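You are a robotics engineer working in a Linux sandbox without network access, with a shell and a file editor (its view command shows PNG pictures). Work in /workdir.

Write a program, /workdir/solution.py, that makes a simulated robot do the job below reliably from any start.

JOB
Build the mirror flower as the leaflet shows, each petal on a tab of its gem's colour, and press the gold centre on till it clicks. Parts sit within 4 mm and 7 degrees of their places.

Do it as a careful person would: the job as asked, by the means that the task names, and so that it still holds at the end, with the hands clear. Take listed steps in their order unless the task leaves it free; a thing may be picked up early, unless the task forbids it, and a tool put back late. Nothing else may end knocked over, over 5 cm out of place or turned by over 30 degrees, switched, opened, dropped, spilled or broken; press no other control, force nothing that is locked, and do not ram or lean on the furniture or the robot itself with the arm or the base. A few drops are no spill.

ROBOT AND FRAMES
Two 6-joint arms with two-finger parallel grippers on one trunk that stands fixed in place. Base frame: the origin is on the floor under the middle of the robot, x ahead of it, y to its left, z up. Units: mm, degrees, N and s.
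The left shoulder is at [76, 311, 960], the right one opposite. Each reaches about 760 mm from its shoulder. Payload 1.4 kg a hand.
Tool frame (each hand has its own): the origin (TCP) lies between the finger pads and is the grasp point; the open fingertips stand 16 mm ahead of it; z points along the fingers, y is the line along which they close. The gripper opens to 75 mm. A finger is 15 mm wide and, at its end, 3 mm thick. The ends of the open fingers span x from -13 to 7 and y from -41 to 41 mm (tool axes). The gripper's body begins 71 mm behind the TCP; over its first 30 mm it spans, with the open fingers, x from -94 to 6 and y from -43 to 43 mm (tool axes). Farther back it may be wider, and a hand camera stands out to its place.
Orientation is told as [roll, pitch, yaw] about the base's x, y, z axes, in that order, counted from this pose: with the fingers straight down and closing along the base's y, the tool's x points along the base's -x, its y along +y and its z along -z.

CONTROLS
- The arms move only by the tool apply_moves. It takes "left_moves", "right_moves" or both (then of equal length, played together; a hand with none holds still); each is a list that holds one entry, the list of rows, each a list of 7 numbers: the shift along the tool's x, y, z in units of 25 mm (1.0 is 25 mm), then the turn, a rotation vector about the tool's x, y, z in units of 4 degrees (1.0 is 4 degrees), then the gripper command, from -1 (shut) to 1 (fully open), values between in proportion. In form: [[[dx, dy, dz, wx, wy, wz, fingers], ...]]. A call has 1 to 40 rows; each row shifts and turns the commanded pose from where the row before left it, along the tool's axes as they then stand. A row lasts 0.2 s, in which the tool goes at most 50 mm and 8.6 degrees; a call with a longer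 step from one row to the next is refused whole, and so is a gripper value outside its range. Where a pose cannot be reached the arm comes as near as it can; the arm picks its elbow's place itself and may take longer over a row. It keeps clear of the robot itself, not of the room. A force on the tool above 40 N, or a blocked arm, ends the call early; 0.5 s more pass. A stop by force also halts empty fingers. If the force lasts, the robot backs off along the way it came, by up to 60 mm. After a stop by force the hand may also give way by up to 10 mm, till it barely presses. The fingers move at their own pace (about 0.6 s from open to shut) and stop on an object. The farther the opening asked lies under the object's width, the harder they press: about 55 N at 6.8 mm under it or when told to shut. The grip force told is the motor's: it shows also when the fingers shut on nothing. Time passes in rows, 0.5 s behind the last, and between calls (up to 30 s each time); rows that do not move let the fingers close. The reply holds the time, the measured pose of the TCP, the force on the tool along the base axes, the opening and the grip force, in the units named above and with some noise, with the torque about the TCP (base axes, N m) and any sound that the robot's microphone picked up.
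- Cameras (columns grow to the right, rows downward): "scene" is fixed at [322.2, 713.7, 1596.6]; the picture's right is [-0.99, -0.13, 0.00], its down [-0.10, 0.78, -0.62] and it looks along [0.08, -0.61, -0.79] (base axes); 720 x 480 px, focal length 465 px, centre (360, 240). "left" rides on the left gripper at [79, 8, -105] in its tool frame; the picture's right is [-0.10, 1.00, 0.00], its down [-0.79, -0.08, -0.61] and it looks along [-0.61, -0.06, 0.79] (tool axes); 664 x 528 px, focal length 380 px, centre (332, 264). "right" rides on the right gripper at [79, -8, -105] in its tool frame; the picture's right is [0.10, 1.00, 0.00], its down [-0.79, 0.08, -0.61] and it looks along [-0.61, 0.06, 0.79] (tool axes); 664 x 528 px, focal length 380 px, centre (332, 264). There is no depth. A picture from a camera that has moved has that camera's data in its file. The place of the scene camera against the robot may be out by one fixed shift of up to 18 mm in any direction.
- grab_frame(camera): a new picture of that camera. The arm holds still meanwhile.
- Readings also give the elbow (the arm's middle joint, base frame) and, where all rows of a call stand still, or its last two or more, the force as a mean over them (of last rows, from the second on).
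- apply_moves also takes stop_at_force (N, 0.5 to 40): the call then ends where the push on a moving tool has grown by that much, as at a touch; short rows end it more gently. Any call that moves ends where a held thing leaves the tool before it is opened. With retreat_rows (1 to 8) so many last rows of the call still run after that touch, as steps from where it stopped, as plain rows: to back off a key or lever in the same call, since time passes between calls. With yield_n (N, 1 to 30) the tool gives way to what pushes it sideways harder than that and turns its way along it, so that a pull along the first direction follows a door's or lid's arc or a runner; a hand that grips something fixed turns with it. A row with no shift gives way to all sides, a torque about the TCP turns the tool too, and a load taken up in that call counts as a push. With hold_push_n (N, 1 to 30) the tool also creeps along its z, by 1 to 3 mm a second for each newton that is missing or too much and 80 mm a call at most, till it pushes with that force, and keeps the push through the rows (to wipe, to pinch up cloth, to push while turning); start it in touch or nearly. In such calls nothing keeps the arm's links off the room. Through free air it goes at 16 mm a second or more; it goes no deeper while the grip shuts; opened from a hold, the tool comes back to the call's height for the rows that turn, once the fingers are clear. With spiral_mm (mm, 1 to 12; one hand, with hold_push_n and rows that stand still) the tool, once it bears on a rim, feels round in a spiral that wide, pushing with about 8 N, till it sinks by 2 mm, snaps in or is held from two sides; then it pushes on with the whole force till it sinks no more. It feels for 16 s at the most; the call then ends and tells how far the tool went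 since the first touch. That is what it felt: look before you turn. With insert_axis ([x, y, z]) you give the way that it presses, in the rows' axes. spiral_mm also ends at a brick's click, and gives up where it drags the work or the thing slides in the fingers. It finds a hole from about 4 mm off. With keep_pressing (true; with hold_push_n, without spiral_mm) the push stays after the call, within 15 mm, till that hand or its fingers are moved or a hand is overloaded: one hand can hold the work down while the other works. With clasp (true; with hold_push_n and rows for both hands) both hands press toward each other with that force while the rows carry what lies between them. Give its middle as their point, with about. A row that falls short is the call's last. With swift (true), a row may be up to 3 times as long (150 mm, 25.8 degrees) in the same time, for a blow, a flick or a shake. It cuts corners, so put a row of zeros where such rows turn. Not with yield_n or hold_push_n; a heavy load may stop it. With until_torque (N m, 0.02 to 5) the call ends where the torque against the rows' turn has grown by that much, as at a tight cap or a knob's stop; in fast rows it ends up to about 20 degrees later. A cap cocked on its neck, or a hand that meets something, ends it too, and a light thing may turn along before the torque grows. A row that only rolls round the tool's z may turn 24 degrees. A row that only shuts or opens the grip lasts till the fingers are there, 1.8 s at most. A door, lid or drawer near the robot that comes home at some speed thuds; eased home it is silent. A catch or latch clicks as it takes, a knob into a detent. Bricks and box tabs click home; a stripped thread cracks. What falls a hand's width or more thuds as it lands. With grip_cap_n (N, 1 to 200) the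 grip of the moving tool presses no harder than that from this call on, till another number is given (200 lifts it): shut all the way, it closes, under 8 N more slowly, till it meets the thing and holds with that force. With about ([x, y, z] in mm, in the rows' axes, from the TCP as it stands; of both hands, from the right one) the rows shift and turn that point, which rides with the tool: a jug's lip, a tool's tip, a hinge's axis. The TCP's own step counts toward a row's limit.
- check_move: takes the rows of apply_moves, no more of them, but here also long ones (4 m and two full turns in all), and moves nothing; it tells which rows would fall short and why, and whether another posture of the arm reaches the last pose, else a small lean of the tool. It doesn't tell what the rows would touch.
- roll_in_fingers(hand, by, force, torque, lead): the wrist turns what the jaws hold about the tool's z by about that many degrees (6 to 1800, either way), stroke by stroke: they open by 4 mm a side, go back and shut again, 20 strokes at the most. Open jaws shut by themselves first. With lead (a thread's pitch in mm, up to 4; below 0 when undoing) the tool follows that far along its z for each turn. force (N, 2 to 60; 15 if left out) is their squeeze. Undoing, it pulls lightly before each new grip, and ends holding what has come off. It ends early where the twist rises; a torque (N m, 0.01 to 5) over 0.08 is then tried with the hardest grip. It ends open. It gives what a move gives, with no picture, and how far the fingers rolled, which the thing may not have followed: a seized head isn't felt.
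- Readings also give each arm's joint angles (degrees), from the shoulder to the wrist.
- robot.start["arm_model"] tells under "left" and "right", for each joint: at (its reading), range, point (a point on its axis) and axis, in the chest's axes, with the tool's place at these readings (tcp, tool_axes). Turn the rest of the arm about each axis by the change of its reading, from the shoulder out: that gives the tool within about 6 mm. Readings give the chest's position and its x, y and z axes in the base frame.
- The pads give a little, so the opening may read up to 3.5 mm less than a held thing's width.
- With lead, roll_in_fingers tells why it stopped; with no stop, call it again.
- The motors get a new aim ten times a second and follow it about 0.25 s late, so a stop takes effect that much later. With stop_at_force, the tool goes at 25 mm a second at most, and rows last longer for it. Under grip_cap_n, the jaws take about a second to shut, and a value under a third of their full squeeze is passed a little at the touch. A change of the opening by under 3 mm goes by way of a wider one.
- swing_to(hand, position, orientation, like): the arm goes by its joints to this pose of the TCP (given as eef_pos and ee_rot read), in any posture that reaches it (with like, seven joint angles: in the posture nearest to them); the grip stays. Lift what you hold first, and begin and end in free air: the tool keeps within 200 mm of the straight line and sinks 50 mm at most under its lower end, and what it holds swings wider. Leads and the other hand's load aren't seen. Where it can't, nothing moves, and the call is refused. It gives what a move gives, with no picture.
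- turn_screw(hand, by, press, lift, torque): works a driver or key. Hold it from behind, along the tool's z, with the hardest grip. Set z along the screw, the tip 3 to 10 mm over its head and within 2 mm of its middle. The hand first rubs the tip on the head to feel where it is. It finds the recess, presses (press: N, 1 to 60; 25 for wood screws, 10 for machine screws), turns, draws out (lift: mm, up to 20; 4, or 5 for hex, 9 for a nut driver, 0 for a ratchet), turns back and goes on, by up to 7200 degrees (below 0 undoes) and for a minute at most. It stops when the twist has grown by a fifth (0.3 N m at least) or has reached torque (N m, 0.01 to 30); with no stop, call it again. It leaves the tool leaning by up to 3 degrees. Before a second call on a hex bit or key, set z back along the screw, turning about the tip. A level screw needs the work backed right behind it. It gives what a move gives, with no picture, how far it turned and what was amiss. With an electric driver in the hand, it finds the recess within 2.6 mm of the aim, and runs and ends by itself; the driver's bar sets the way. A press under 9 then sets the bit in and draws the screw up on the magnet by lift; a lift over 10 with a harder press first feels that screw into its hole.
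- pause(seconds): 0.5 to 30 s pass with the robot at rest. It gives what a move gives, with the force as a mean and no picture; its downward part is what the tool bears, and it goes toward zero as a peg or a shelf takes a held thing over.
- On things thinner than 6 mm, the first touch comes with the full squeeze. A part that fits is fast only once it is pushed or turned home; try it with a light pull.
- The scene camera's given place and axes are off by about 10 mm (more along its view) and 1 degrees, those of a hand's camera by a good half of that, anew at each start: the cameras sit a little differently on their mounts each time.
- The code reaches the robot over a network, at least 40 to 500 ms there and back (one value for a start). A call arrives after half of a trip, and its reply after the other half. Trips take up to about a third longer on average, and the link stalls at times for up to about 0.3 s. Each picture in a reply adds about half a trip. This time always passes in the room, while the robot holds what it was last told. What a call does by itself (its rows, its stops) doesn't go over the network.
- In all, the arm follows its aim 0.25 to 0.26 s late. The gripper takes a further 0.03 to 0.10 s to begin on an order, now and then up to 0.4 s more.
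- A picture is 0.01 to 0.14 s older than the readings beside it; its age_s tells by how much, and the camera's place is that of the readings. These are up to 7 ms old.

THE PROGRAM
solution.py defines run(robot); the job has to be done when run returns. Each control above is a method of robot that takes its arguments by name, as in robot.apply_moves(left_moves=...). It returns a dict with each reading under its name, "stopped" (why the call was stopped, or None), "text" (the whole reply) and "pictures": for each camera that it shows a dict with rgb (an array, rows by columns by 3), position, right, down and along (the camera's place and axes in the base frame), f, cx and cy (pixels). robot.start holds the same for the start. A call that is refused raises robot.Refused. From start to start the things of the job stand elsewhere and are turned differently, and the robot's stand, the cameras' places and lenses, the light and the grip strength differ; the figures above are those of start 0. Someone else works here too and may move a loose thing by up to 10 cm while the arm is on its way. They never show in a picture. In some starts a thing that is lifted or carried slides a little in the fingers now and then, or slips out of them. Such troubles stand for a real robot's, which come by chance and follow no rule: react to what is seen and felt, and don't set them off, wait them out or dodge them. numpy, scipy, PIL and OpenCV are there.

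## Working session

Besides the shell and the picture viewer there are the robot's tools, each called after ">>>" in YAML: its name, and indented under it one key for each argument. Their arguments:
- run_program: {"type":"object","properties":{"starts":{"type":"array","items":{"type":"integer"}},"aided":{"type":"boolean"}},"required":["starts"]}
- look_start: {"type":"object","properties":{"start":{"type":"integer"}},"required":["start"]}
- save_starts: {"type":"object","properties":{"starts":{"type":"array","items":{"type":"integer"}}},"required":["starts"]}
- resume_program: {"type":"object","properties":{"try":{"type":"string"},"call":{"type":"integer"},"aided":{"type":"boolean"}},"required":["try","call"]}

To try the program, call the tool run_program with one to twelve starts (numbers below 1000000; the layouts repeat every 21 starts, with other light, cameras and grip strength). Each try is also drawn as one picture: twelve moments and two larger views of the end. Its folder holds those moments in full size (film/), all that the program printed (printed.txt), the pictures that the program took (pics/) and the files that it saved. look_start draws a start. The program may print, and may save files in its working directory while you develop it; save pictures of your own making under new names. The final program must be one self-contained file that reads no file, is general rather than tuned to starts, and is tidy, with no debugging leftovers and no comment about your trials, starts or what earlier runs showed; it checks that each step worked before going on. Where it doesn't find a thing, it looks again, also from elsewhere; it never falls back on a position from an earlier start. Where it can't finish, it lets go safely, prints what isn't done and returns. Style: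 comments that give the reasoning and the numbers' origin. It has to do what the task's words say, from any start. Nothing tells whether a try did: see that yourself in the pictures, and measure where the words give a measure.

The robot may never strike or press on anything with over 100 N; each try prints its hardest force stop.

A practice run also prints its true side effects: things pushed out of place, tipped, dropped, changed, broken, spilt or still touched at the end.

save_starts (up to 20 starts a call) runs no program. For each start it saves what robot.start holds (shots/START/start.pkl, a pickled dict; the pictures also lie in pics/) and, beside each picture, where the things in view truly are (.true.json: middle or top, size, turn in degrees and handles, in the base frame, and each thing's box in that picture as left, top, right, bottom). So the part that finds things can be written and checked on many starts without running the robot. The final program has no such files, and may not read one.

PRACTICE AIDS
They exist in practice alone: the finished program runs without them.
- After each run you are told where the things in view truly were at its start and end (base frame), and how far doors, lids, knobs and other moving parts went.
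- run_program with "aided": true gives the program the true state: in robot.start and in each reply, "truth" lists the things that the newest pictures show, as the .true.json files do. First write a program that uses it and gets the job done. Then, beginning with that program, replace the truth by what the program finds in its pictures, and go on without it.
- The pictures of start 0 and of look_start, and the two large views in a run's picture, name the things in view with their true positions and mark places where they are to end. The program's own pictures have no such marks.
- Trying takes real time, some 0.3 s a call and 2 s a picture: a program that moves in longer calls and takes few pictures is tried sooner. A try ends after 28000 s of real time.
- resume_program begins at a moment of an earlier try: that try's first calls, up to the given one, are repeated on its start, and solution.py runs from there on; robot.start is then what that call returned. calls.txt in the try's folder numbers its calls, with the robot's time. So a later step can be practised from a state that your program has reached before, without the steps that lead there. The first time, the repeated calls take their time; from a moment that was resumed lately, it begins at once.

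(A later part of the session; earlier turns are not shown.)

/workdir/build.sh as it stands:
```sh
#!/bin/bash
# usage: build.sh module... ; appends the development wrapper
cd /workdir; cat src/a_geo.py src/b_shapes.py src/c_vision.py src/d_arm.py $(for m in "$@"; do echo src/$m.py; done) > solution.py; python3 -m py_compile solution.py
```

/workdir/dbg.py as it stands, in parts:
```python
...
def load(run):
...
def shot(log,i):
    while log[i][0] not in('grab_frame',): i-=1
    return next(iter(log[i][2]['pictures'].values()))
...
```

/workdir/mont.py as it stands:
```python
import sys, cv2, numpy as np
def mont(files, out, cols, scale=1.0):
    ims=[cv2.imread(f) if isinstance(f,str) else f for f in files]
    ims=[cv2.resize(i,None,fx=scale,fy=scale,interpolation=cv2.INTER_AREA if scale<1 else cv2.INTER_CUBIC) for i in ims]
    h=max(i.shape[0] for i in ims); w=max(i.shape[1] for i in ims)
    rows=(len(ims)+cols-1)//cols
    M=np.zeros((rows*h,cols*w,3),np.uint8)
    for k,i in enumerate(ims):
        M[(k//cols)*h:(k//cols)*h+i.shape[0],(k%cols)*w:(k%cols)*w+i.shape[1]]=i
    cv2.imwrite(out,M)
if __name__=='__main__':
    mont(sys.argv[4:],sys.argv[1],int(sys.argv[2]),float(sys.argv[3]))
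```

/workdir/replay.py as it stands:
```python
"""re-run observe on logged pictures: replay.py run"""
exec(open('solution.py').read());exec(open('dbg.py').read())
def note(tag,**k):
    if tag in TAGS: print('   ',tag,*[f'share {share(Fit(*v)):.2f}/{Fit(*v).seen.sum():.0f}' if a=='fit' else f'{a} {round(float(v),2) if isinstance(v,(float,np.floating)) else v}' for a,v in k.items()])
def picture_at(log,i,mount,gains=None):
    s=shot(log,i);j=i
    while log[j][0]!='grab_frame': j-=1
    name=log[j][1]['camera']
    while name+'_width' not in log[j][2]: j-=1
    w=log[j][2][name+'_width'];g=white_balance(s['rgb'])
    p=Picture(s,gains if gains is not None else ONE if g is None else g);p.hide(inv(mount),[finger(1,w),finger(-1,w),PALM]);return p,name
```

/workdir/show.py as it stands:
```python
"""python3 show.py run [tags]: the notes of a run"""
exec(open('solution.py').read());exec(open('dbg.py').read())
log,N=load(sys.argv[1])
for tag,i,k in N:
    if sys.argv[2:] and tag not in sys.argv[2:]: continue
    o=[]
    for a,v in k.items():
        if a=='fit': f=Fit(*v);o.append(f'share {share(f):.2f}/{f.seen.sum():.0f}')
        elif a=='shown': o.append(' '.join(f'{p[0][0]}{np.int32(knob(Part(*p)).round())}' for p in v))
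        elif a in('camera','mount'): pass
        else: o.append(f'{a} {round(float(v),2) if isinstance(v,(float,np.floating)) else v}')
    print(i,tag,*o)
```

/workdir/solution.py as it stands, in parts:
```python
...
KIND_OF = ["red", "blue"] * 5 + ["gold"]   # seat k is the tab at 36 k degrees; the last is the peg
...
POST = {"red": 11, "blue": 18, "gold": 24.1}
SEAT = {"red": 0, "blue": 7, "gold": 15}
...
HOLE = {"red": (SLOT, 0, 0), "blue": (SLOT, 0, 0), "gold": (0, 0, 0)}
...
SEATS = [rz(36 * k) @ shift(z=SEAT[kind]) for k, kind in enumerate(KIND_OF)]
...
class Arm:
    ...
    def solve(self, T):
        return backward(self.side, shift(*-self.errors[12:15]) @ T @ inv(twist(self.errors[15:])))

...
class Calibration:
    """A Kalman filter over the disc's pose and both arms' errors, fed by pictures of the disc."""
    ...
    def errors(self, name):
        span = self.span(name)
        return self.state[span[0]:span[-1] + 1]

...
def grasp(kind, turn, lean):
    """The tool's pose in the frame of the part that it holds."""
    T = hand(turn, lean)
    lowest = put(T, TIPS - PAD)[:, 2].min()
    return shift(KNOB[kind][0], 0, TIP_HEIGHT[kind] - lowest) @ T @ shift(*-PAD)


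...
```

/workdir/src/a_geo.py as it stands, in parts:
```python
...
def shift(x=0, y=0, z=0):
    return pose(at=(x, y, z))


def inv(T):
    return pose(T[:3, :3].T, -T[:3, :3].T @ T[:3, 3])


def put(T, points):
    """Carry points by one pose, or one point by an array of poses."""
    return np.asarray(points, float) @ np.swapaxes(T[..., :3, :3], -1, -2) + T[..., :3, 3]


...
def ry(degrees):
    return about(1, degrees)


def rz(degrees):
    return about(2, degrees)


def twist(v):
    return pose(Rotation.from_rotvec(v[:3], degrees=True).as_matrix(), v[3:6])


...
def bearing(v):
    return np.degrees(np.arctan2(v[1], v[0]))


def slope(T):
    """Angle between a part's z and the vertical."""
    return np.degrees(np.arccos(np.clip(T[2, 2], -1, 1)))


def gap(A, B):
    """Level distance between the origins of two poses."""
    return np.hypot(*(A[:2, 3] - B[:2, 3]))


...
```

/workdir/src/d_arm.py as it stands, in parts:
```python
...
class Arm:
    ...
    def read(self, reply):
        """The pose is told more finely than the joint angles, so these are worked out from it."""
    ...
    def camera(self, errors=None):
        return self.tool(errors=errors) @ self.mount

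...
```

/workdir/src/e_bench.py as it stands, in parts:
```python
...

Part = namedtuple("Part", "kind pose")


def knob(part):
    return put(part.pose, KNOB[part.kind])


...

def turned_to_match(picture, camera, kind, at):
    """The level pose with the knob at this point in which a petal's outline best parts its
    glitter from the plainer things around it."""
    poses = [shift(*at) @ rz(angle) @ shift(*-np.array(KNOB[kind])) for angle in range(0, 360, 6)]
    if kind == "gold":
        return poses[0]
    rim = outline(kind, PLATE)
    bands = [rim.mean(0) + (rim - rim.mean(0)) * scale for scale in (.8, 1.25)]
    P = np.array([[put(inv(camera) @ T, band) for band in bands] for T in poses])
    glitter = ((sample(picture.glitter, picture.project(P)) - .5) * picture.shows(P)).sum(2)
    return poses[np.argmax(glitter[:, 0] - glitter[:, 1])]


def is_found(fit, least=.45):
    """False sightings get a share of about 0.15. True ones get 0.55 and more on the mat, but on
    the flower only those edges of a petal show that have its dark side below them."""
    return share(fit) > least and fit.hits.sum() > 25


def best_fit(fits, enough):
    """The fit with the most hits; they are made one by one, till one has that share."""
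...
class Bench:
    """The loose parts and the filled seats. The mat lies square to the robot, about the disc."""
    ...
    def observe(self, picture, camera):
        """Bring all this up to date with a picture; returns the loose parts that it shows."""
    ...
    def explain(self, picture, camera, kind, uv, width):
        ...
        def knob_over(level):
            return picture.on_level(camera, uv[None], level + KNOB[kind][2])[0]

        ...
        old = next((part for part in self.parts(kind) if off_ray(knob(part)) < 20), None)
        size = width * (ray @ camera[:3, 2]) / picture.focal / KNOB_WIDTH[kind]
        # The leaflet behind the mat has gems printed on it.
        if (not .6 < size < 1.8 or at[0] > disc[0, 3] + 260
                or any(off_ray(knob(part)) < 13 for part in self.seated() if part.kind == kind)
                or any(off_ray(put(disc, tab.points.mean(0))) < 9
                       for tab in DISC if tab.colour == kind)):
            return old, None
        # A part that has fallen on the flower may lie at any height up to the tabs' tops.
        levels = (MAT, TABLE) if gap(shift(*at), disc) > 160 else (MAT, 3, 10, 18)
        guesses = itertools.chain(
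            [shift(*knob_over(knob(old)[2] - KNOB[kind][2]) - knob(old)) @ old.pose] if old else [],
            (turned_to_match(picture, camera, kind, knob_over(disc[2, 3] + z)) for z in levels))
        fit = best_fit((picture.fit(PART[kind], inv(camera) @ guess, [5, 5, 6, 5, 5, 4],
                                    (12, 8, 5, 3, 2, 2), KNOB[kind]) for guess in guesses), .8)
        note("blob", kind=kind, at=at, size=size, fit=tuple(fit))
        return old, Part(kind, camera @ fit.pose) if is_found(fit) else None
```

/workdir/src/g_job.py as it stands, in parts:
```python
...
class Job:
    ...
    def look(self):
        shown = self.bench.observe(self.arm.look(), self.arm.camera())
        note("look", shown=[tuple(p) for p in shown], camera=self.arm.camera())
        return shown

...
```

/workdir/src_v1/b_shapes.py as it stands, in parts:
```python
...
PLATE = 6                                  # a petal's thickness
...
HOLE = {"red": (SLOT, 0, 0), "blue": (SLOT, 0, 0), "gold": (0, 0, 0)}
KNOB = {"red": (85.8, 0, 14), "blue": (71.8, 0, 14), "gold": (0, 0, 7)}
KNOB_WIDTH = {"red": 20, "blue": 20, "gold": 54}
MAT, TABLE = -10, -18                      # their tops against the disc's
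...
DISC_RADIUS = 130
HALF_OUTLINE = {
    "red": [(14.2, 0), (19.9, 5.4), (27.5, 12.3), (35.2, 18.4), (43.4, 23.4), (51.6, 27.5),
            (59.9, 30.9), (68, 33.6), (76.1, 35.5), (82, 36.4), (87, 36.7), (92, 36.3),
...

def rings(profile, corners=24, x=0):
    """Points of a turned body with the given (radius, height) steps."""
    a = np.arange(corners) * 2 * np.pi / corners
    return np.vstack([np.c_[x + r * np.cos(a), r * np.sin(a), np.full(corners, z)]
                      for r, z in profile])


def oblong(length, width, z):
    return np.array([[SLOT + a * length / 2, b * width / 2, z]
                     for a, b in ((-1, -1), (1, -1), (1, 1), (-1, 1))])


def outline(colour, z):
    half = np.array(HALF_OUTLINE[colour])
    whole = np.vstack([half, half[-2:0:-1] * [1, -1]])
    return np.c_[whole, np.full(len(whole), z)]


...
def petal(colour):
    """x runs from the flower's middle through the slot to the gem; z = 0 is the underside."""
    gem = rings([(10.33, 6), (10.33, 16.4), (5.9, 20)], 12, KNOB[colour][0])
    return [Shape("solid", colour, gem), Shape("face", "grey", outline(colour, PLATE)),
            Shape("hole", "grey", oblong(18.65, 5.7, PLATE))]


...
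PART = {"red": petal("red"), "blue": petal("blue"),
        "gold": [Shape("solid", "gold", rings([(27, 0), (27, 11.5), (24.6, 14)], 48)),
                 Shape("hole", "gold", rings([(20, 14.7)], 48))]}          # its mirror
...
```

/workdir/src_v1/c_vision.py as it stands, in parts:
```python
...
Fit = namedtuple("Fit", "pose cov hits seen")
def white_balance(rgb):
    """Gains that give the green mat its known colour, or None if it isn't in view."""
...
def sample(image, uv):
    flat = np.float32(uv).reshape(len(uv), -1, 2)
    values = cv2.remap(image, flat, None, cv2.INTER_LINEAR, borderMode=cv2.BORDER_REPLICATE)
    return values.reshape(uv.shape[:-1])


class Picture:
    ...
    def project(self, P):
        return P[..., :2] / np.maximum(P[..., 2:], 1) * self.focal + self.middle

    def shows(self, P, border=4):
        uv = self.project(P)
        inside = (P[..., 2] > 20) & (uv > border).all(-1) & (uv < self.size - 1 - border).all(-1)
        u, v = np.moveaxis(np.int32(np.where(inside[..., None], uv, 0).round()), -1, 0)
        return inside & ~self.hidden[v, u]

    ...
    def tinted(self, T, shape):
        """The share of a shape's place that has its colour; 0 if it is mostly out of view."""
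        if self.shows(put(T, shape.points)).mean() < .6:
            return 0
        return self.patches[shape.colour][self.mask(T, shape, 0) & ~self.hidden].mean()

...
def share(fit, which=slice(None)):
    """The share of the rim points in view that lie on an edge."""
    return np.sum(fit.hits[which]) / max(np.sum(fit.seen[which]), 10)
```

```bash
cd /workdir; python3 - <<'EOF'
import re,numpy as np
def sub(f,a,b):
    s=open(f).read(); assert s.count(a)==1,(f,a,s.count(a)); open(f,'w').write(s.replace(a,b))
B='src/b_shapes.py';A,D,E,F,G=['src/%s.py'%n for n in('a_geo','d_arm','e_bench','f_plan','g_job')]
s=open(B).read()
i=s.index('HALF_OUTLINE = {');j=s.index('\n\n\ndef rings')
ns={};exec(s[i:j],ns);import textwrap
out='HALF_OUTLINE = {\n'
for k,v in ns['HALF_OUTLINE'].items():
    pts=', '.join('(%g,_%g)'%(round(45+(x-45)*1.005,1),round(y*1.005,1)) for x,y in v)
    out+=textwrap.fill(f'"{k}":_[{pts}]',98,initial_indent='    ',subsequent_indent=' '*(9+len(k))).replace('_',' ')+(',\n' if k=='red' else '}')
s=s[:i]+out+s[j:]
s=s.replace('(85.8, 0, 14)','(86, 0, 14)').replace('(71.8, 0, 14)','(72, 0, 14)').replace('(10.33, 6), (10.33, 16.4)','(10.38, 6), (10.38, 16.4)').replace('oblong(18.65, 5.7','oblong(18.75, 5.7')
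open(B,'w').write(s);print(out)
sub(G,'note("look", shown=[tuple(p) for p in shown], camera=self.arm.camera())','note("look", shown=[tuple(p) for p in shown], camera=self.arm.camera(), disc=self.disc(), mount=self.arm.mount, gains=self.arm.gains, filled=set(self.bench.filled))')
s=open(E).read()
i=s.index('def turned_to_match');j=s.index('def is_found')
s=s[:i]+'''def turned_to_match(picture, camera, kind, at, tilts):
    """For each tilt, the pose with the knob at this point in which a petal's outline best parts
    its glitter from the plainer things around it. The best match comes first."""
    turns = np.array([rz(angle) @ shift(*-np.array(KNOB[kind])) for angle in range(0, 360, 6)])
    poses = shift(*at) @ tilts[:, None] @ turns
    if kind == "gold":
        return poses[:, 0]
    rim, match = outline(kind, PLATE), 0
    for scale, sign in (.8, 1), (1.25, -1):
        band = rim.mean(0) + (rim - rim.mean(0)) * scale
        P = np.stack([put(inv(camera) @ poses, point) for point in band], 2)
        glitter = (sample(picture.glitter, picture.project(P)) - .5) * picture.shows(P)
        match += sign * glitter.sum(2)
    return poses[range(len(tilts)), match.argmax(1)][np.argsort(-match.max(1))]


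'''+s[j:]
i=s.index('        # A part that has fallen on the flower may');
s=s[:i]+'''        def guesses():
            if old:
                yield shift(*knob_over(knob(old)[2] - KNOB[kind][2]) - knob(old)) @ old.pose
            # A part that has fallen on the flower may lie at any height up to the tabs' tops.
            levels = (MAT, TABLE) if gap(shift(*at), disc) > 160 else (MAT, 3, 10, 18)
            for tilts, z in itertools.product((np.eye(4)[None], TILTS), levels):
                yield from turned_to_match(picture, camera, kind, knob_over(disc[2, 3] + z),
                                           tilts)[:16 // len(levels)]

        fit = best_fit((picture.fit(PART[kind], inv(camera) @ guess, [6, 6, 6, 5, 5, 4],
                                    (12, 8, 5, 3, 2, 2), KNOB[kind]) for guess in guesses()), .7)
        note("blob", kind=kind, at=at, size=size, fit=tuple(fit), knob=share(fit, 0), tint=picture.tinted(fit.pose, PART[kind][0]), slope=slope(camera @ fit.pose), z=(camera @ fit.pose @ shift(*KNOB[kind]))[2, 3] - disc[2, 3], far=gap(shift(*at), disc))
        return old, Part(kind, camera @ fit.pose) if is_found(fit) else None


'''
s=s.replace('''Part = namedtuple("Part", "kind pose")
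''','''Part = namedtuple("Part", "kind pose")
# A part that lies over the mat's edge or on the tabs is tilted by up to some 25 degrees.
TILTS = np.array([rz(way) @ ry(tilt) @ rz(-way) for tilt in (12, 24) for way in range(0, 360, 45)])
''')
open(E,'w').write(s)
EOF
sed -i "s/elif a in('camera','mount')/elif a in('camera','mount','disc','gains','filled')/" show.py
./build.sh e_bench f_plan g_job dev
cat > t10.py <<'EOF'
"""replay observe on the logged looks"""
exec(open('replay.py').read())
from multiprocessing import Pool
def job(a):
    run,i=a;global note
    log,N=LOGS[run];k=[k for t,j,k in N if t=='look' and j==i][0];name=log[i][1]['camera']
    if 'disc' in k: disc,mount,gains,filled=k['disc'],k['mount'],k['gains'],k['filled']
    else:
        arm=None;ms=[(kk['mount']) for t,j,kk in N if t=='held' and log[j][1]['camera']==name];mount=ms[0]
        fd=[(abs(j-i),j,kk) for t,j,kk in N if t=='find_disc' and any(t2=='look' and j2==j for t2,j2,_ in N)]
        _,j,kk=min(fd,key=lambda r:r[0]);cam=[k2 for t,j2,k2 in N if t=='look' and j2==j][0]['camera']
        disc=cam@kk['fit'][0]@inv(twist(kk['change']));disc=shift(*disc[:3,3])@rz(bearing(disc[:,0]))
        zs=[kk['at'][2]-KNOB[kk['kind']][2]-MAT for t,j,kk in N if t=='blob' and j==i]
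        if zs: disc[2,3]=zs[0]
        gains=white_balance(shot(log,[j for t,j,kk in N if t=='disc' and log[j][1]['camera']==name][0])['rgb'])
        filled={kk['k'] for t,j,kk in N if t=='seated' and j<=i and share(Fit(*kk['fit']))>.3}
    p,_=picture_at(log,i,mount,gains)
    class C: pass
    c=C();c.disc=lambda:disc;b=Bench(c);b.filled=set(filled);out=[]
    note=lambda tag,**kw: out.append((run,i,kw)) if tag=='blob' else 0
    t=time.process_time();b.observe(p,k['camera'])
    return out,time.process_time()-t
if __name__=='__main__':
    LOGS={r:load(r) for r in sys.argv[1:]};cv2.setNumThreads(1)
    with Pool(4) as P: R=P.map(job,[(r,j) for r in LOGS for t,j,k in LOGS[r][1] if t=='look' and j<330])
    B=[b for o,t in R for b in o];pickle.dump(B,open('blobs.pkl','wb'));print('time',np.mean([t for o,t in R]),max(t for o,t in R))
    for run,i,k in B:
        f=Fit(*k['fit'])
        if k['far']<150 or share(f)<.7 or k['slope']>9: print(run[4:],i,k['kind'],np.int32(k['at'][:2]),'far %.0f size %.2f share %.2f/%d knob %.2f tint %.2f slope %.0f z %.0f'%(k['far'],k['size'],share(f),f.seen.sum(),k['knob'],k['tint'],k['slope'],k['z']))
EOF
nproc; OMP_NUM_THREADS=1 OPENBLAS_NUM_THREADS=1 python3 t10.py 010_start3 013_start20 013_start23 013_start7
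```

```text
HALF_OUTLINE = {
    "red": [(14, 0), (19.8, 5.4), (27.4, 12.4), (35.2, 18.5), (43.4, 23.5), (51.6, 27.6),
            (60, 31.1), (68.1, 33.8), (76.3, 35.7), (82.2, 36.6), (87.2, 36.9), (92.2, 36.5),
            (97, 35.3), (101.2, 32.9), (104.2, 29.1), (106.4, 25.1), (106.9, 20.6), (106.8, 16.7),
            (110.3, 14.3), (113.5, 11.4), (115.7, 7.7), (116.8, 4), (117.2, 0)],
    "blue": [(14, 0), (19.9, 4.4), (27.6, 10.2), (35.6, 15.1), (43.7, 18.9), (51.9, 21.8),
             (58.1, 23.4), (64.1, 24.5), (69.1, 24.9), (73.5, 24.6), (78.1, 23.7), (82.2, 22.1),
             (86.4, 19.8), (90, 16.6), (92.9, 12.8), (94.9, 8.6), (96, 4.2), (96.4, 0)]}
2
time 1.2272575411824327 22.433073902
start3 37 red [418  35] far 40 size 0.97 share 0.21/71 knob 0.30 tint 0.24 slope 23 z 30
start3 37 red [467  19] far 34 size 0.80 share 0.17/109 knob 0.16 tint 0.16 slope 24 z 19
start3 37 red [468 103] far 54 size 0.92 share 0.20/125 knob 0.43 tint 0.24 slope 11 z 23
start3 37 red [498  62] far 44 size 0.80 share 0.13/119 knob 0.26 tint 0.19 slope 23 z 19
start3 37 blue [412  58] far 43 size 1.15 share 0.21/115 knob 0.33 tint 0.46 slope 12 z 3
start3 37 blue [443  19] far 35 size 0.92 share 0.37/65 knob 0.77 tint 0.00 slope 2 z 18
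start3 37 blue [443 100] far 51 size 0.93 share 0.18/106 knob 0.22 tint 0.32 slope 11 z 16
start3 37 blue [493  32] far 43 size 0.90 share 0.26/86 knob 0.16 tint 0.14 slope 3 z 19
start3 37 blue [494  84] far 51 size 1.02 share 0.25/97 knob 0.64 tint 0.41 slope 10 z 31
start3 39 red [381 472] far 427 size 0.93 share 0.27/114 knob 0.13 tint 0.00 slope 25 z 5
start3 39 blue [437 106] far 58 size 0.60 share 0.13/61 knob 0.04 tint 0.00 slope 14 z 25
start3 55 red [344 239] far 217 size 0.94 share 0.57/164 knob 0.00 tint 0.00 slope 7 z -3
start3 55 red [553 271] far 241 size 1.01 share 0.52/61 knob 0.25 tint 0.70 slope 12 z -3
start3 57 gold [307 482] far 454 size 1.05 share 0.08/250 knob 0.06 tint 0.03 slope 13 z -4
start3 95 blue [ 618 -238] far 334 size 1.16 share 0.70/60 knob 0.72 tint 0.81 slope 12 z -3
start3 113 blue [ 442 -219] far 272 size 0.81 share 0.40/57 knob 0.28 tint 0.00 slope 24 z 3
start3 113 blue [ 579 -372] far 442 size 1.21 share 0.56/77 knob 0.55 tint 0.80 slope 5 z -3
start3 137 blue [488  84] far 48 size 1.02 share 0.27/99 knob 0.05 tint 0.00 slope 24 z 18
start3 139 blue [ 603 -224] far 314 size 0.92 share 0.86/44 knob 0.91 tint 0.50 slope 11 z 5
start3 139 blue [ 558 -342] far 408 size 1.26 share 0.91/22 knob 0.92 tint 0.62 slope 12 z 4
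start3 141 blue [437  16] far 39 size 0.76 share 0.40/80 knob 0.26 tint 0.27 slope 23 z 2
start3 144 blue [ 619 -260] far 354 size 0.79 share 0.64/22 knob 0.40 tint 0.00 slope 13 z -4
start3 146 blue [ 621 -253] far 349 size 1.01 share 0.94/48 knob 0.80 tint 0.61 slope 12 z 5
start3 150 blue [ 576 -376] far 446 size 0.95 share 0.68/28 knob 0.20 tint 0.72 slope 13 z 4
start3 150 blue [ 618 -258] far 351 size 0.91 share 0.78/36 knob 0.91 tint 0.63 slope 11 z 5
start3 152 blue [ 580 -372] far 443 size 1.30 share 0.81/78 knob 0.68 tint 0.68 slope 13 z 5
start3 152 blue [ 622 -253] far 349 size 1.13 share 1.00/44 knob 1.00 tint 0.66 slope 12 z 6
start3 154 blue [ 618 -257] far 350 size 1.00 share 0.82/71 knob 0.78 tint 0.78 slope 12 z 4
start3 179 blue [ 614 -259] far 350 size 1.09 share 0.91/108 knob 0.74 tint 0.87 slope 11 z -2
start3 232 blue [ 610 -268] far 357 size 0.99 share 0.96/140 knob 0.91 tint 0.81 slope 12 z -3
start3 272 blue [ 614 -255] far 347 size 0.94 share 0.88/228 knob 0.73 tint 0.89 slope 12 z -4
start3 277 blue [ 616 -255] far 348 size 0.96 share 0.88/232 knob 0.72 tint 0.90 slope 11 z -2
start20 37 red [335 363] far 430 size 1.17 share 0.55/67 knob 0.20 tint 0.76 slope 25 z -4
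start20 37 red [428  -9] far 53 size 0.79 share 0.19/115 knob 0.05 tint 0.12 slope 2 z 32
start20 37 red [429 -61] far 40 size 0.98 share 0.18/105 knob 0.40 tint 0.25 slope 12 z 23
start20 37 red [478   7] far 55 size 0.86 share 0.18/97 knob 0.35 tint 0.22 slope 11 z 22
start20 37 red [478 -76] far 32 size 0.69 share 0.22/76 knob 0.11 tint 0.15 slope 12 z 24
start20 37 red [508 -33] far 44 size 0.72 share 0.16/107 knob 0.12 tint 0.17 slope 25 z 32
start20 37 blue [422 -38] far 45 size 1.07 share 0.22/94 knob 0.57 tint 0.51 slope 24 z 3
start20 37 blue [454   3] far 52 size 0.88 share 0.22/77 knob 0.11 tint 0.29 slope 3 z 16
start20 37 blue [453 -80] far 36 size 1.09 share 0.30/73 knob 0.61 tint 0.49 slope 1 z 4
start20 37 blue [504 -12] far 51 size 0.96 share 0.31/68 knob 0.56 tint 0.47 slope 25 z 32
start20 37 blue [503 -63] far 41 size 0.98 share 0.23/84 knob 0.28 tint 0.15 slope 26 z 18
start20 59 red [349 140] far 221 size 1.19 share 0.35/141 knob 0.13 tint 0.57 slope 2 z 4
start20 59 blue [ 389 -222] far 192 size 1.04 share 0.58/50 knob 0.47 tint 0.00 slope 13 z 7
start20 81 red [548 213] far 273 size 0.90 share 0.65/51 knob 0.61 tint 0.52 slope 11 z 4
start20 81 red [479  51] far 99 size 1.00 share 0.71/34 knob 0.90 tint 0.61 slope 1 z 5
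start20 81 blue [437  22] far 75 size 0.90 share 0.40/95 knob 0.08 tint 0.14 slope 12 z 17
start20 81 blue [421 -39] far 45 size 1.51 share 0.28/90 knob 0.24 tint 0.51 slope 11 z 18
start20 81 blue [479  13] far 62 size 0.82 share 0.59/56 knob 0.20 tint 0.00 slope 14 z 16
start20 81 gold [279 278] far 375 size 0.70 share 0.08/250 knob 0.10 tint 0.01 slope 12 z -3
start20 94 blue [ 538 -255] far 221 size 1.30 share 0.67/115 knob 0.57 tint 0.92 slope 7 z -3
start20 135 red [ 491 -110] far 69 size 0.63 share 0.25/325 knob 0.06 tint 0.23 slope 15 z 24
start20 135 gold [ 583 -404] far 377 size 1.02 share 0.60/68 knob 0.64 tint 0.43 slope 1 z -1
start20 229 gold [ 565 -420] far 387 size 0.61 share 0.38/50 knob 0.53 tint 0.00 slope 13 z -7
start23 19 red [429 -33] far 42 size 1.01 share 0.17/106 knob 0.40 tint 0.25 slope 12 z 22
start23 19 red [479 -16] far 34 size 0.78 share 0.14/117 knob 0.16 tint 0.12 slope 23 z 31
start23 19 red [510 -58] far 44 size 0.77 share 0.16/97 knob 0.25 tint 0.18 slope 11 z 16
start23 19 blue [423 -56] far 45 size 1.10 share 0.21/95 knob 0.33 tint 0.41 slope 12 z 18
start23 19 blue [454 -14] far 38 size 1.22 share 0.33/78 knob 0.68 tint 0.39 slope 12 z 32
start23 19 blue [455 -98] far 51 size 0.92 share 0.15/97 knob 0.10 tint 0.26 slope 1 z 18
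start23 19 blue [506 -81] far 50 size 1.00 share 0.30/83 knob 0.67 tint 0.40 slope 12 z 16
start23 19 blue [505 -29] far 42 size 0.94 share 0.23/70 knob 0.30 tint 0.14 slope 26 z 31
start23 19 gold [ 510 -494] far 448 size 1.01 share 0.73/74 knob 0.82 tint 0.44 slope 11 z -3
start23 37 blue [ 521 -245] far 203 size 0.91 share 0.56/25 knob 0.30 tint 0.00 slope 13 z 5
start23 52 red [355 138] far 218 size 1.11 share 0.28/134 knob 0.05 tint 0.44 slope 13 z -3
start23 90 blue [ 624 -416] far 400 size 1.30 share 0.91/45 knob 0.95 tint 0.77 slope 11 z 5
start23 130 red [ 490 -114] far 70 size 0.66 share 0.23/336 knob 0.01 tint 0.26 slope 14 z 34
start23 130 blue [ 621 -412] far 395 size 0.96 share 0.87/30 knob 1.00 tint 0.67 slope 23 z 4
start23 130 gold [ 512 -464] far 419 size 1.07 share 0.58/71 knob 0.72 tint 0.59 slope 12 z -2
start23 180 blue [ 616 -317] far 308 size 0.99 share 0.94/36 knob 0.93 tint 0.00 slope 9 z 6
start23 180 blue [ 624 -410] far 395 size 0.78 share 0.72/25 knob 0.30 tint 0.00 slope 11 z -1
start23 180 gold [ 510 -475] far 430 size 1.07 share 0.61/98 knob 0.63 tint 0.57 slope 6 z -8
start23 197 blue [ 614 -423] far 403 size 1.17 share 0.81/173 knob 0.60 tint 0.89 slope 10 z 3
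start23 261 gold [ 394 -480] far 437 size 0.83 share 0.10/200 knob 0.06 tint 0.03 slope 11 z -11
start23 261 gold [ 446 -480] far 432 size 0.77 share 0.08/213 knob 0.03 tint 0.02 slope 12 z -3
start7 19 red [539 -53] far 46 size 0.83 share 0.16/100 knob 0.24 tint 0.14 slope 1 z 24
start7 19 blue [566 -65] far 46 size 0.93 share 0.16/95 knob 0.14 tint 0.14 slope 0 z 24
start7 19 blue [ 567 -118] far 38 size 1.00 share 0.27/90 knob 0.50 tint 0.41 slope 12 z 16
start7 52 blue [ 674 -398] far 330 size 1.06 share 0.77/39 knob 0.92 tint 0.58 slope 22 z -3
start7 75 blue [ 469 -454] far 361 size 0.84 share 0.41/22 knob 0.30 tint 0.00 slope 1 z 3
start7 92 blue [ 484 -342] far 248 size 0.82 share 0.40/30 knob 0.27 tint 0.38 slope 11 z -3
start7 92 blue [ 686 -416] far 351 size 0.93 share 0.87/31 knob 1.00 tint 0.56 slope 15 z 5
start7 92 gold [ 560 -449] far 351 size 0.91 share 0.62/61 knob 0.68 tint 0.40 slope 0 z -1
start7 133 blue [516 -49] far 51 size 0.83 share 0.50/38 knob 0.20 tint 0.00 slope 12 z 4
start7 133 blue [566 -62] far 48 size 0.74 share 0.41/73 knob 0.20 tint 0.19 slope 26 z 22
start7 135 blue [567 -58] far 51 size 0.77 share 0.49/67 knob 0.25 tint 0.11 slope 25 z 15
start7 161 blue [ 686 -414] far 353 size 0.95 share 0.86/73 knob 1.00 tint 0.66 slope 18 z 5
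start7 165 blue [ 684 -421] far 358 size 0.92 share 0.80/30 knob 0.79 tint 0.68 slope 15 z 5
start7 167 blue [ 685 -422] far 359 size 1.00 share 0.88/56 knob 0.77 tint 0.68 slope 17 z 6
start7 174 blue [ 681 -405] far 342 size 0.88 share 0.70/30 knob 0.60 tint 0.51 slope 22 z 4
start7 176 blue [ 683 -405] far 342 size 1.08 share 0.82/34 knob 0.90 tint 0.56 slope 15 z 5
start7 180 blue [ 690 -418] far 358 size 0.84 share 0.71/14 knob 0.70 tint 0.54 slope 24 z 5
start7 184 blue [ 686 -412] far 350 size 1.13 share 0.87/45 knob 0.58 tint 0.63 slope 15 z 6
start7 193 blue [ 682 -423] far 359 size 0.92 share 0.81/52 knob 0.77 tint 0.63 slope 17 z 5
start7 195 blue [ 689 -424] far 362 size 0.98 share 0.87/45 knob 0.90 tint 0.61 slope 16 z 5
start7 197 blue [ 685 -425] far 362 size 0.98 share 0.95/39 knob 0.40 tint 0.00 slope 16 z 6
start7 199 blue [ 687 -424] far 361 size 1.11 share 0.93/80 knob 0.72 tint 0.72 slope 16 z 5
start7 201 blue [ 685 -414] far 352 size 0.75 share 0.56/63 knob 0.10 tint 0.00 slope 18 z -2
start7 205 blue [ 683 -422] far 358 size 1.14 share 0.95/77 knob 0.94 tint 0.74 slope 17 z 6
start7 207 blue [ 683 -423] far 359 size 1.30 share 0.83/103 knob 0.70 tint 0.80 slope 18 z 6
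start7 207 blue [ 603 -290] far 205 size 0.60 share 0.28/46 knob 0.09 tint 0.00 slope 22 z -5
start7 224 blue [ 684 -424] far 360 size 0.93 share 0.75/24 knob 0.60 tint 0.77 slope 15 z 5
start7 226 blue [ 686 -423] far 361 size 0.93 share 0.84/56 knob 0.57 tint 0.67 slope 16 z 6
start7 233 blue [ 680 -401] far 338 size 0.88 share 0.80/25 knob 0.60 tint 0.52 slope 13 z 5
start7 252 blue [ 683 -424] far 360 size 0.83 share 1.00/39 knob 1.00 tint 0.60 slope 24 z 5
start7 254 blue [ 685 -422] far 359 size 0.93 share 0.82/28 knob 0.75 tint 0.71 slope 15 z 6
start7 256 blue [ 686 -422] far 359 size 1.00 share 0.86/57 knob 0.57 tint 0.70 slope 16 z 6
start7 258 blue [ 681 -419] far 354 size 1.10 share 0.70/30 knob 0.74 tint 0.70 slope 22 z -3
start7 274 blue [ 614 -270] far 191 size 0.94 share 0.37/84 knob 0.09 tint 0.00 slope 26 z -4
start7 311 blue [ 684 -421] far 358 size 0.91 share 0.87/210 knob 0.71 tint 0.78 slope 17 z 2
start7 313 blue [ 684 -422] far 358 size 0.93 share 0.83/23 knob 0.60 tint 0.74 slope 15 z 5
start7 315 blue [ 686 -423] far 361 size 0.94 share 0.89/56 knob 0.64 tint 0.68 slope 16 z 5
start7 322 blue [ 682 -404] far 341 size 0.98 share 0.72/29 knob 0.70 tint 0.57 slope 22 z 5
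start7 324 blue [ 680 -403] far 340 size 1.08 share 0.80/40 knob 0.91 tint 0.56 slope 14 z 5
start7 328 blue [ 690 -421] far 360 size 0.84 share 0.71/14 knob 0.70 tint 0.52 slope 24 z 5
```

```bash
cd /workdir; cat > t11.py <<'EOF'
exec(open('solution.py').read());exec(open('dbg.py').read())
class R: pass
r=R();r.start=pickle.load(open('shots/14/start.pkl','rb'))
cal=Calibration();cal.state[:4]=[617,-50,758,0]
arms=[Arm(r,k,cal.errors(k)) for k in('left','right')]
for k,arm,turn in((0,1,15),(0,0,-15),(1,1,-15),(1,0,-75),(1,0,-45),(9,1,45),(2,0,-105),(2,0,-75)):
  for lean,tau in((40,0),(45,0),(50,0),(45,5),(45,10),(45,15),(50,10),(40,15)):
    kind=KIND_OF[k];a=arms[arm];o=[]
    for up in (POST[kind]-SEAT[kind]+4,5 if tau else 0):
        T=cal.disc()@SEATS[k]@shift(z=up)@shift(*HOLE[kind])@ry(-tau)@shift(*-np.array(HOLE[kind]))@grasp(kind,turn,lean)
        o+=[a.solve(T),inv(cal.disc())@T@a.mount]
    print(k,a.name,turn,lean,tau,'q',o[0].round(),'lens',o[1][:3,3].round(),o[3][:3,3].round())
EOF
python3 t11.py; ls shots/14/pics
```

```text
0 right 15 40 0 q [22. 78. 28. 34. 95.  5.] lens [-40. -42.  67.] [-40. -42.  52.]
0 right 15 45 0 q [22. 79. 28. 28. 95.  5.] lens [-43. -42.  55.] [-43. -42.  40.]
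0 right 15 50 0 q [22. 78. 33. 19. 96.  5.] lens [-45. -43.  43.] [-45. -43.  28.]
0 right 15 45 5 q [23. 78. 33. 20. 97.  4.] lens [-46. -42.  47.] [-46. -42.  37.]
0 right 15 45 10 q [23. 71. 49.  6. 98.  3.] lens [-49. -42.  39.] [-49. -42.  29.]
0 right 15 45 15 q [ 24.  67.  60.  -6. 100.   1.] lens [-51. -42.  31.] [-51. -42.  21.]
0 right 15 50 10 q [23. 68. 59. -6. 99.  2.] lens [-48. -43.  27.] [-48. -43.  17.]
0 right 15 40 15 q [ 24.  70.  50.   6. 100.   2.] lens [-51. -42.  43.] [-51. -42.  33.]
0 left -15 40 0 q [ 30.  78.  28.  35. 100.  12.] lens [-41.  41.  67.] [-41.  41.  52.]
0 left -15 45 0 q [ 30.  79.  28.  29. 101.  11.] lens [-44.  42.  55.] [-44.  42.  40.]
0 left -15 50 0 q [ 31.  81.  28.  23. 102.  10.] lens [-46.  43.  43.] [-46.  43.  28.]
0 left -15 45 5 q [ 31.  80.  28.  23. 103.  10.] lens [-47.  42.  47.] [-47.  42.  37.]
0 left -15 45 10 q [ 32.  81.  28.  18. 105.   8.] lens [-50.  42.  39.] [-50.  42.  29.]
0 left -15 45 15 q [ 33.  83.  28.  12. 107.   6.] lens [-51.  42.  30.] [-51.  42.  20.]
0 left -15 50 10 q [ 32.  83.  28.  11. 106.   7.] lens [-49.  43.  27.] [-49.  43.  17.]
0 left -15 40 15 q [ 32.  81.  28.  18. 107.   7.] lens [-52.  41.  42.] [-52.  41.  32.]
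1 right -15 40 0 q [26. 77. 28. 35. 93.  4.] lens [-63. -12.  74.] [-63. -12.  59.]
1 right -15 45 0 q [26. 78. 28. 29. 94.  4.] lens [-66. -13.  62.] [-66. -13.  47.]
1 right -15 50 0 q [26. 73. 43. 15. 94.  3.] lens [-67. -14.  50.] [-67. -14.  35.]
1 right -15 45 5 q [26. 72. 43. 15. 93.  4.] lens [-68. -15.  53.] [-68. -15.  43.]
1 right -15 45 10 q [26. 67. 56.  2. 92.  5.] lens [-70. -17.  43.] [-70. -17.  33.]
1 right -15 45 15 q [25. 64. 66. -9. 91.  5.] lens [-71. -17.  33.] [-71. -17.  23.]
1 right -15 50 10 q [26. 64. 65. -9. 93.  5.] lens [-70. -16.  31.] [-70. -16.  21.]
1 right -15 40 15 q [25. 66. 57.  2. 91.  5.] lens [-71. -18.  45.] [-71. -18.  35.]
1 left -75 40 0 q [ 25.  77.  28.  36.  81. -11.] lens [-41. 132.  74.] [-41. 132.  59.]
1 left -75 45 0 q [ 25.  78.  28.  30.  80. -10.] lens [-43. 134.  62.] [-43. 134.  47.]
1 left -75 50 0 q [ 24.  78.  32.  22.  79. -10.] lens [-45. 135.  50.] [-45. 135.  35.]
1 left -75 45 5 q [ 26.  78.  28.  27.  84. -12.] lens [-46. 132.  62.] [-46. 132.  52.]
1 left -75 45 10 q [ 27.  77.  31.  23.  88. -15.] lens [-49. 130.  61.] [-49. 130.  51.]
1 left -75 45 15 q [ 28.  73.  41.  15.  92. -17.] lens [-52. 128.  60.] [-52. 128.  50.]
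1 left -75 50 10 q [ 27.  70.  48.   8.  86. -15.] lens [-49. 132.  49.] [-49. 132.  39.]
1 left -75 40 15 q [ 29.  78.  28.  28.  94. -17.] lens [-52. 124.  72.] [-52. 124.  62.]
1 left -45 40 0 q [ 29.  77.  28.  37. 103.  15.] lens [-73.  70.  74.] [-73.  70.  59.]
1 left -45 45 0 q [ 29.  78.  28.  31. 104.  15.] lens [-75.  71.  62.] [-75.  71.  47.]
1 left -45 50 0 q [ 30.  80.  28.  24. 106.  14.] lens [-77.  71.  50.] [-77.  71.  35.]
1 left -45 45 5 q [ 31.  79.  28.  27. 108.  12.] lens [-78.  69.  56.] [-78.  69.  46.]
1 left -45 45 10 q [ 32.  80.  28.  24. 112.  10.] lens [-80.  67.  50.] [-80.  67.  40.]
1 left -45 45 15 q [ 33.  76.  37.  15. 116.   6.] lens [-82.  66.  44.] [-82.  66.  34.]
1 left -45 50 10 q [ 32.  73.  45.   8. 113.   8.] lens [-80.  69.  38.] [-80.  69.  28.]
1 left -45 40 15 q [ 33.  79.  28.  26. 115.   9.] lens [-82.  64.  56.] [-82.  64.  46.]
9 right 45 40 0 q [20. 74. 34. 33. 97.  8.] lens [-72. -71.  74.] [-72. -71.  59.]
9 right 45 45 0 q [20. 66. 51. 18. 98.  8.] lens [-75. -71.  62.] [-75. -71.  47.]
9 right 45 50 0 q [21. 62. 63.  5. 99.  7.] lens [-76. -71.  50.] [-76. -71.  35.]
9 right 45 45 5 q [ 22.  64.  59.  10. 102.   6.] lens [-77. -69.  56.] [-77. -69.  46.]
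9 right 45 45 10 q [ 23.  62.  65.   3. 105.   3.] lens [-79. -68.  50.] [-79. -68.  40.]
9 right 45 45 15 q [ 24.  60.  70.  -4. 109.   1.] lens [-81. -66.  44.] [-81. -66.  34.]
9 right 45 50 10 q [ 23.  60.  73.  -8. 106.   2.] lens [-80. -69.  39.] [-80. -69.  29.]
9 right 45 40 15 q [ 24.  63.  61.   7. 109.   2.] lens [-81. -64.  56.] [-81. -64.  46.]
2 left -105 40 0 q [24. 70. 43. 27. 84. -7.] lens [-82. 161.  67.] [-82. 161.  52.]
2 left -105 45 0 q [23. 65. 57. 14. 83. -7.] lens [-84. 162.  55.] [-84. 162.  40.]
2 left -105 50 0 q [23. 61. 67.  2. 82. -6.] lens [-85. 163.  43.] [-85. 163.  28.]
2 left -105 45 5 q [25. 65. 55. 16. 88. -9.] lens [-85. 158.  62.] [-85. 158.  52.]
2 left -105 45 10 q [ 26.  65.  53.  18.  92. -12.] lens [-87. 154.  69.] [-87. 154.  59.]
2 left -105 45 15 q [ 28.  66.  51.  20.  97. -14.] lens [-88. 150.  75.] [-88. 150.  65.]
2 left -105 50 10 q [ 26.  61.  64.   7.  91. -12.] lens [-87. 157.  57.] [-87. 157.  47.]
2 left -105 40 15 q [ 28.  74.  32.  36.  99. -13.] lens [-87. 145.  86.] [-87. 145.  76.]
2 left -75 40 0 q [ 28.  74.  35.  34. 106.  19.] lens [-107.   96.   67.] [-107.   96.   52.]
2 left -75 45 0 q [ 28.  67.  51.  20. 108.  18.] lens [-109.   96.   55.] [-109.   96.   40.]
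2 left -75 50 0 q [ 29.  64.  62.   8. 109.  17.] lens [-111.   96.   43.] [-111.   96.   28.]
2 left -75 45 5 q [ 30.  68.  49.  21. 112.  16.] lens [-110.   93.   56.] [-110.   93.   46.]
2 left -75 45 10 q [ 31.  70.  46.  22. 117.  14.] lens [-112.   89.   56.] [-112.   89.   46.]
2 left -75 45 15 q [ 33.  71.  43.  23. 121.  11.] lens [-113.   86.   57.] [-113.   86.   47.]
2 left -75 50 10 q [ 32.  65.  58.   9. 118.  12.] lens [-113.   91.   45.] [-113.   91.   35.]
2 left -75 40 15 q [ 32.  78.  28.  38. 120.  14.] lens [-111.   83.   68.] [-111.   83.   58.]
000_left.json
000_left.png
000_left.true.json
000_right.json
000_right.png
000_right.true.json
000_scene.json
000_scene.png
000_scene.true.json
```

View /workdir/runs/013_start7/film/05.png

```text
The path /workdir/runs/013_start7/film/05.png does not exist. Please provide a valid path.
```

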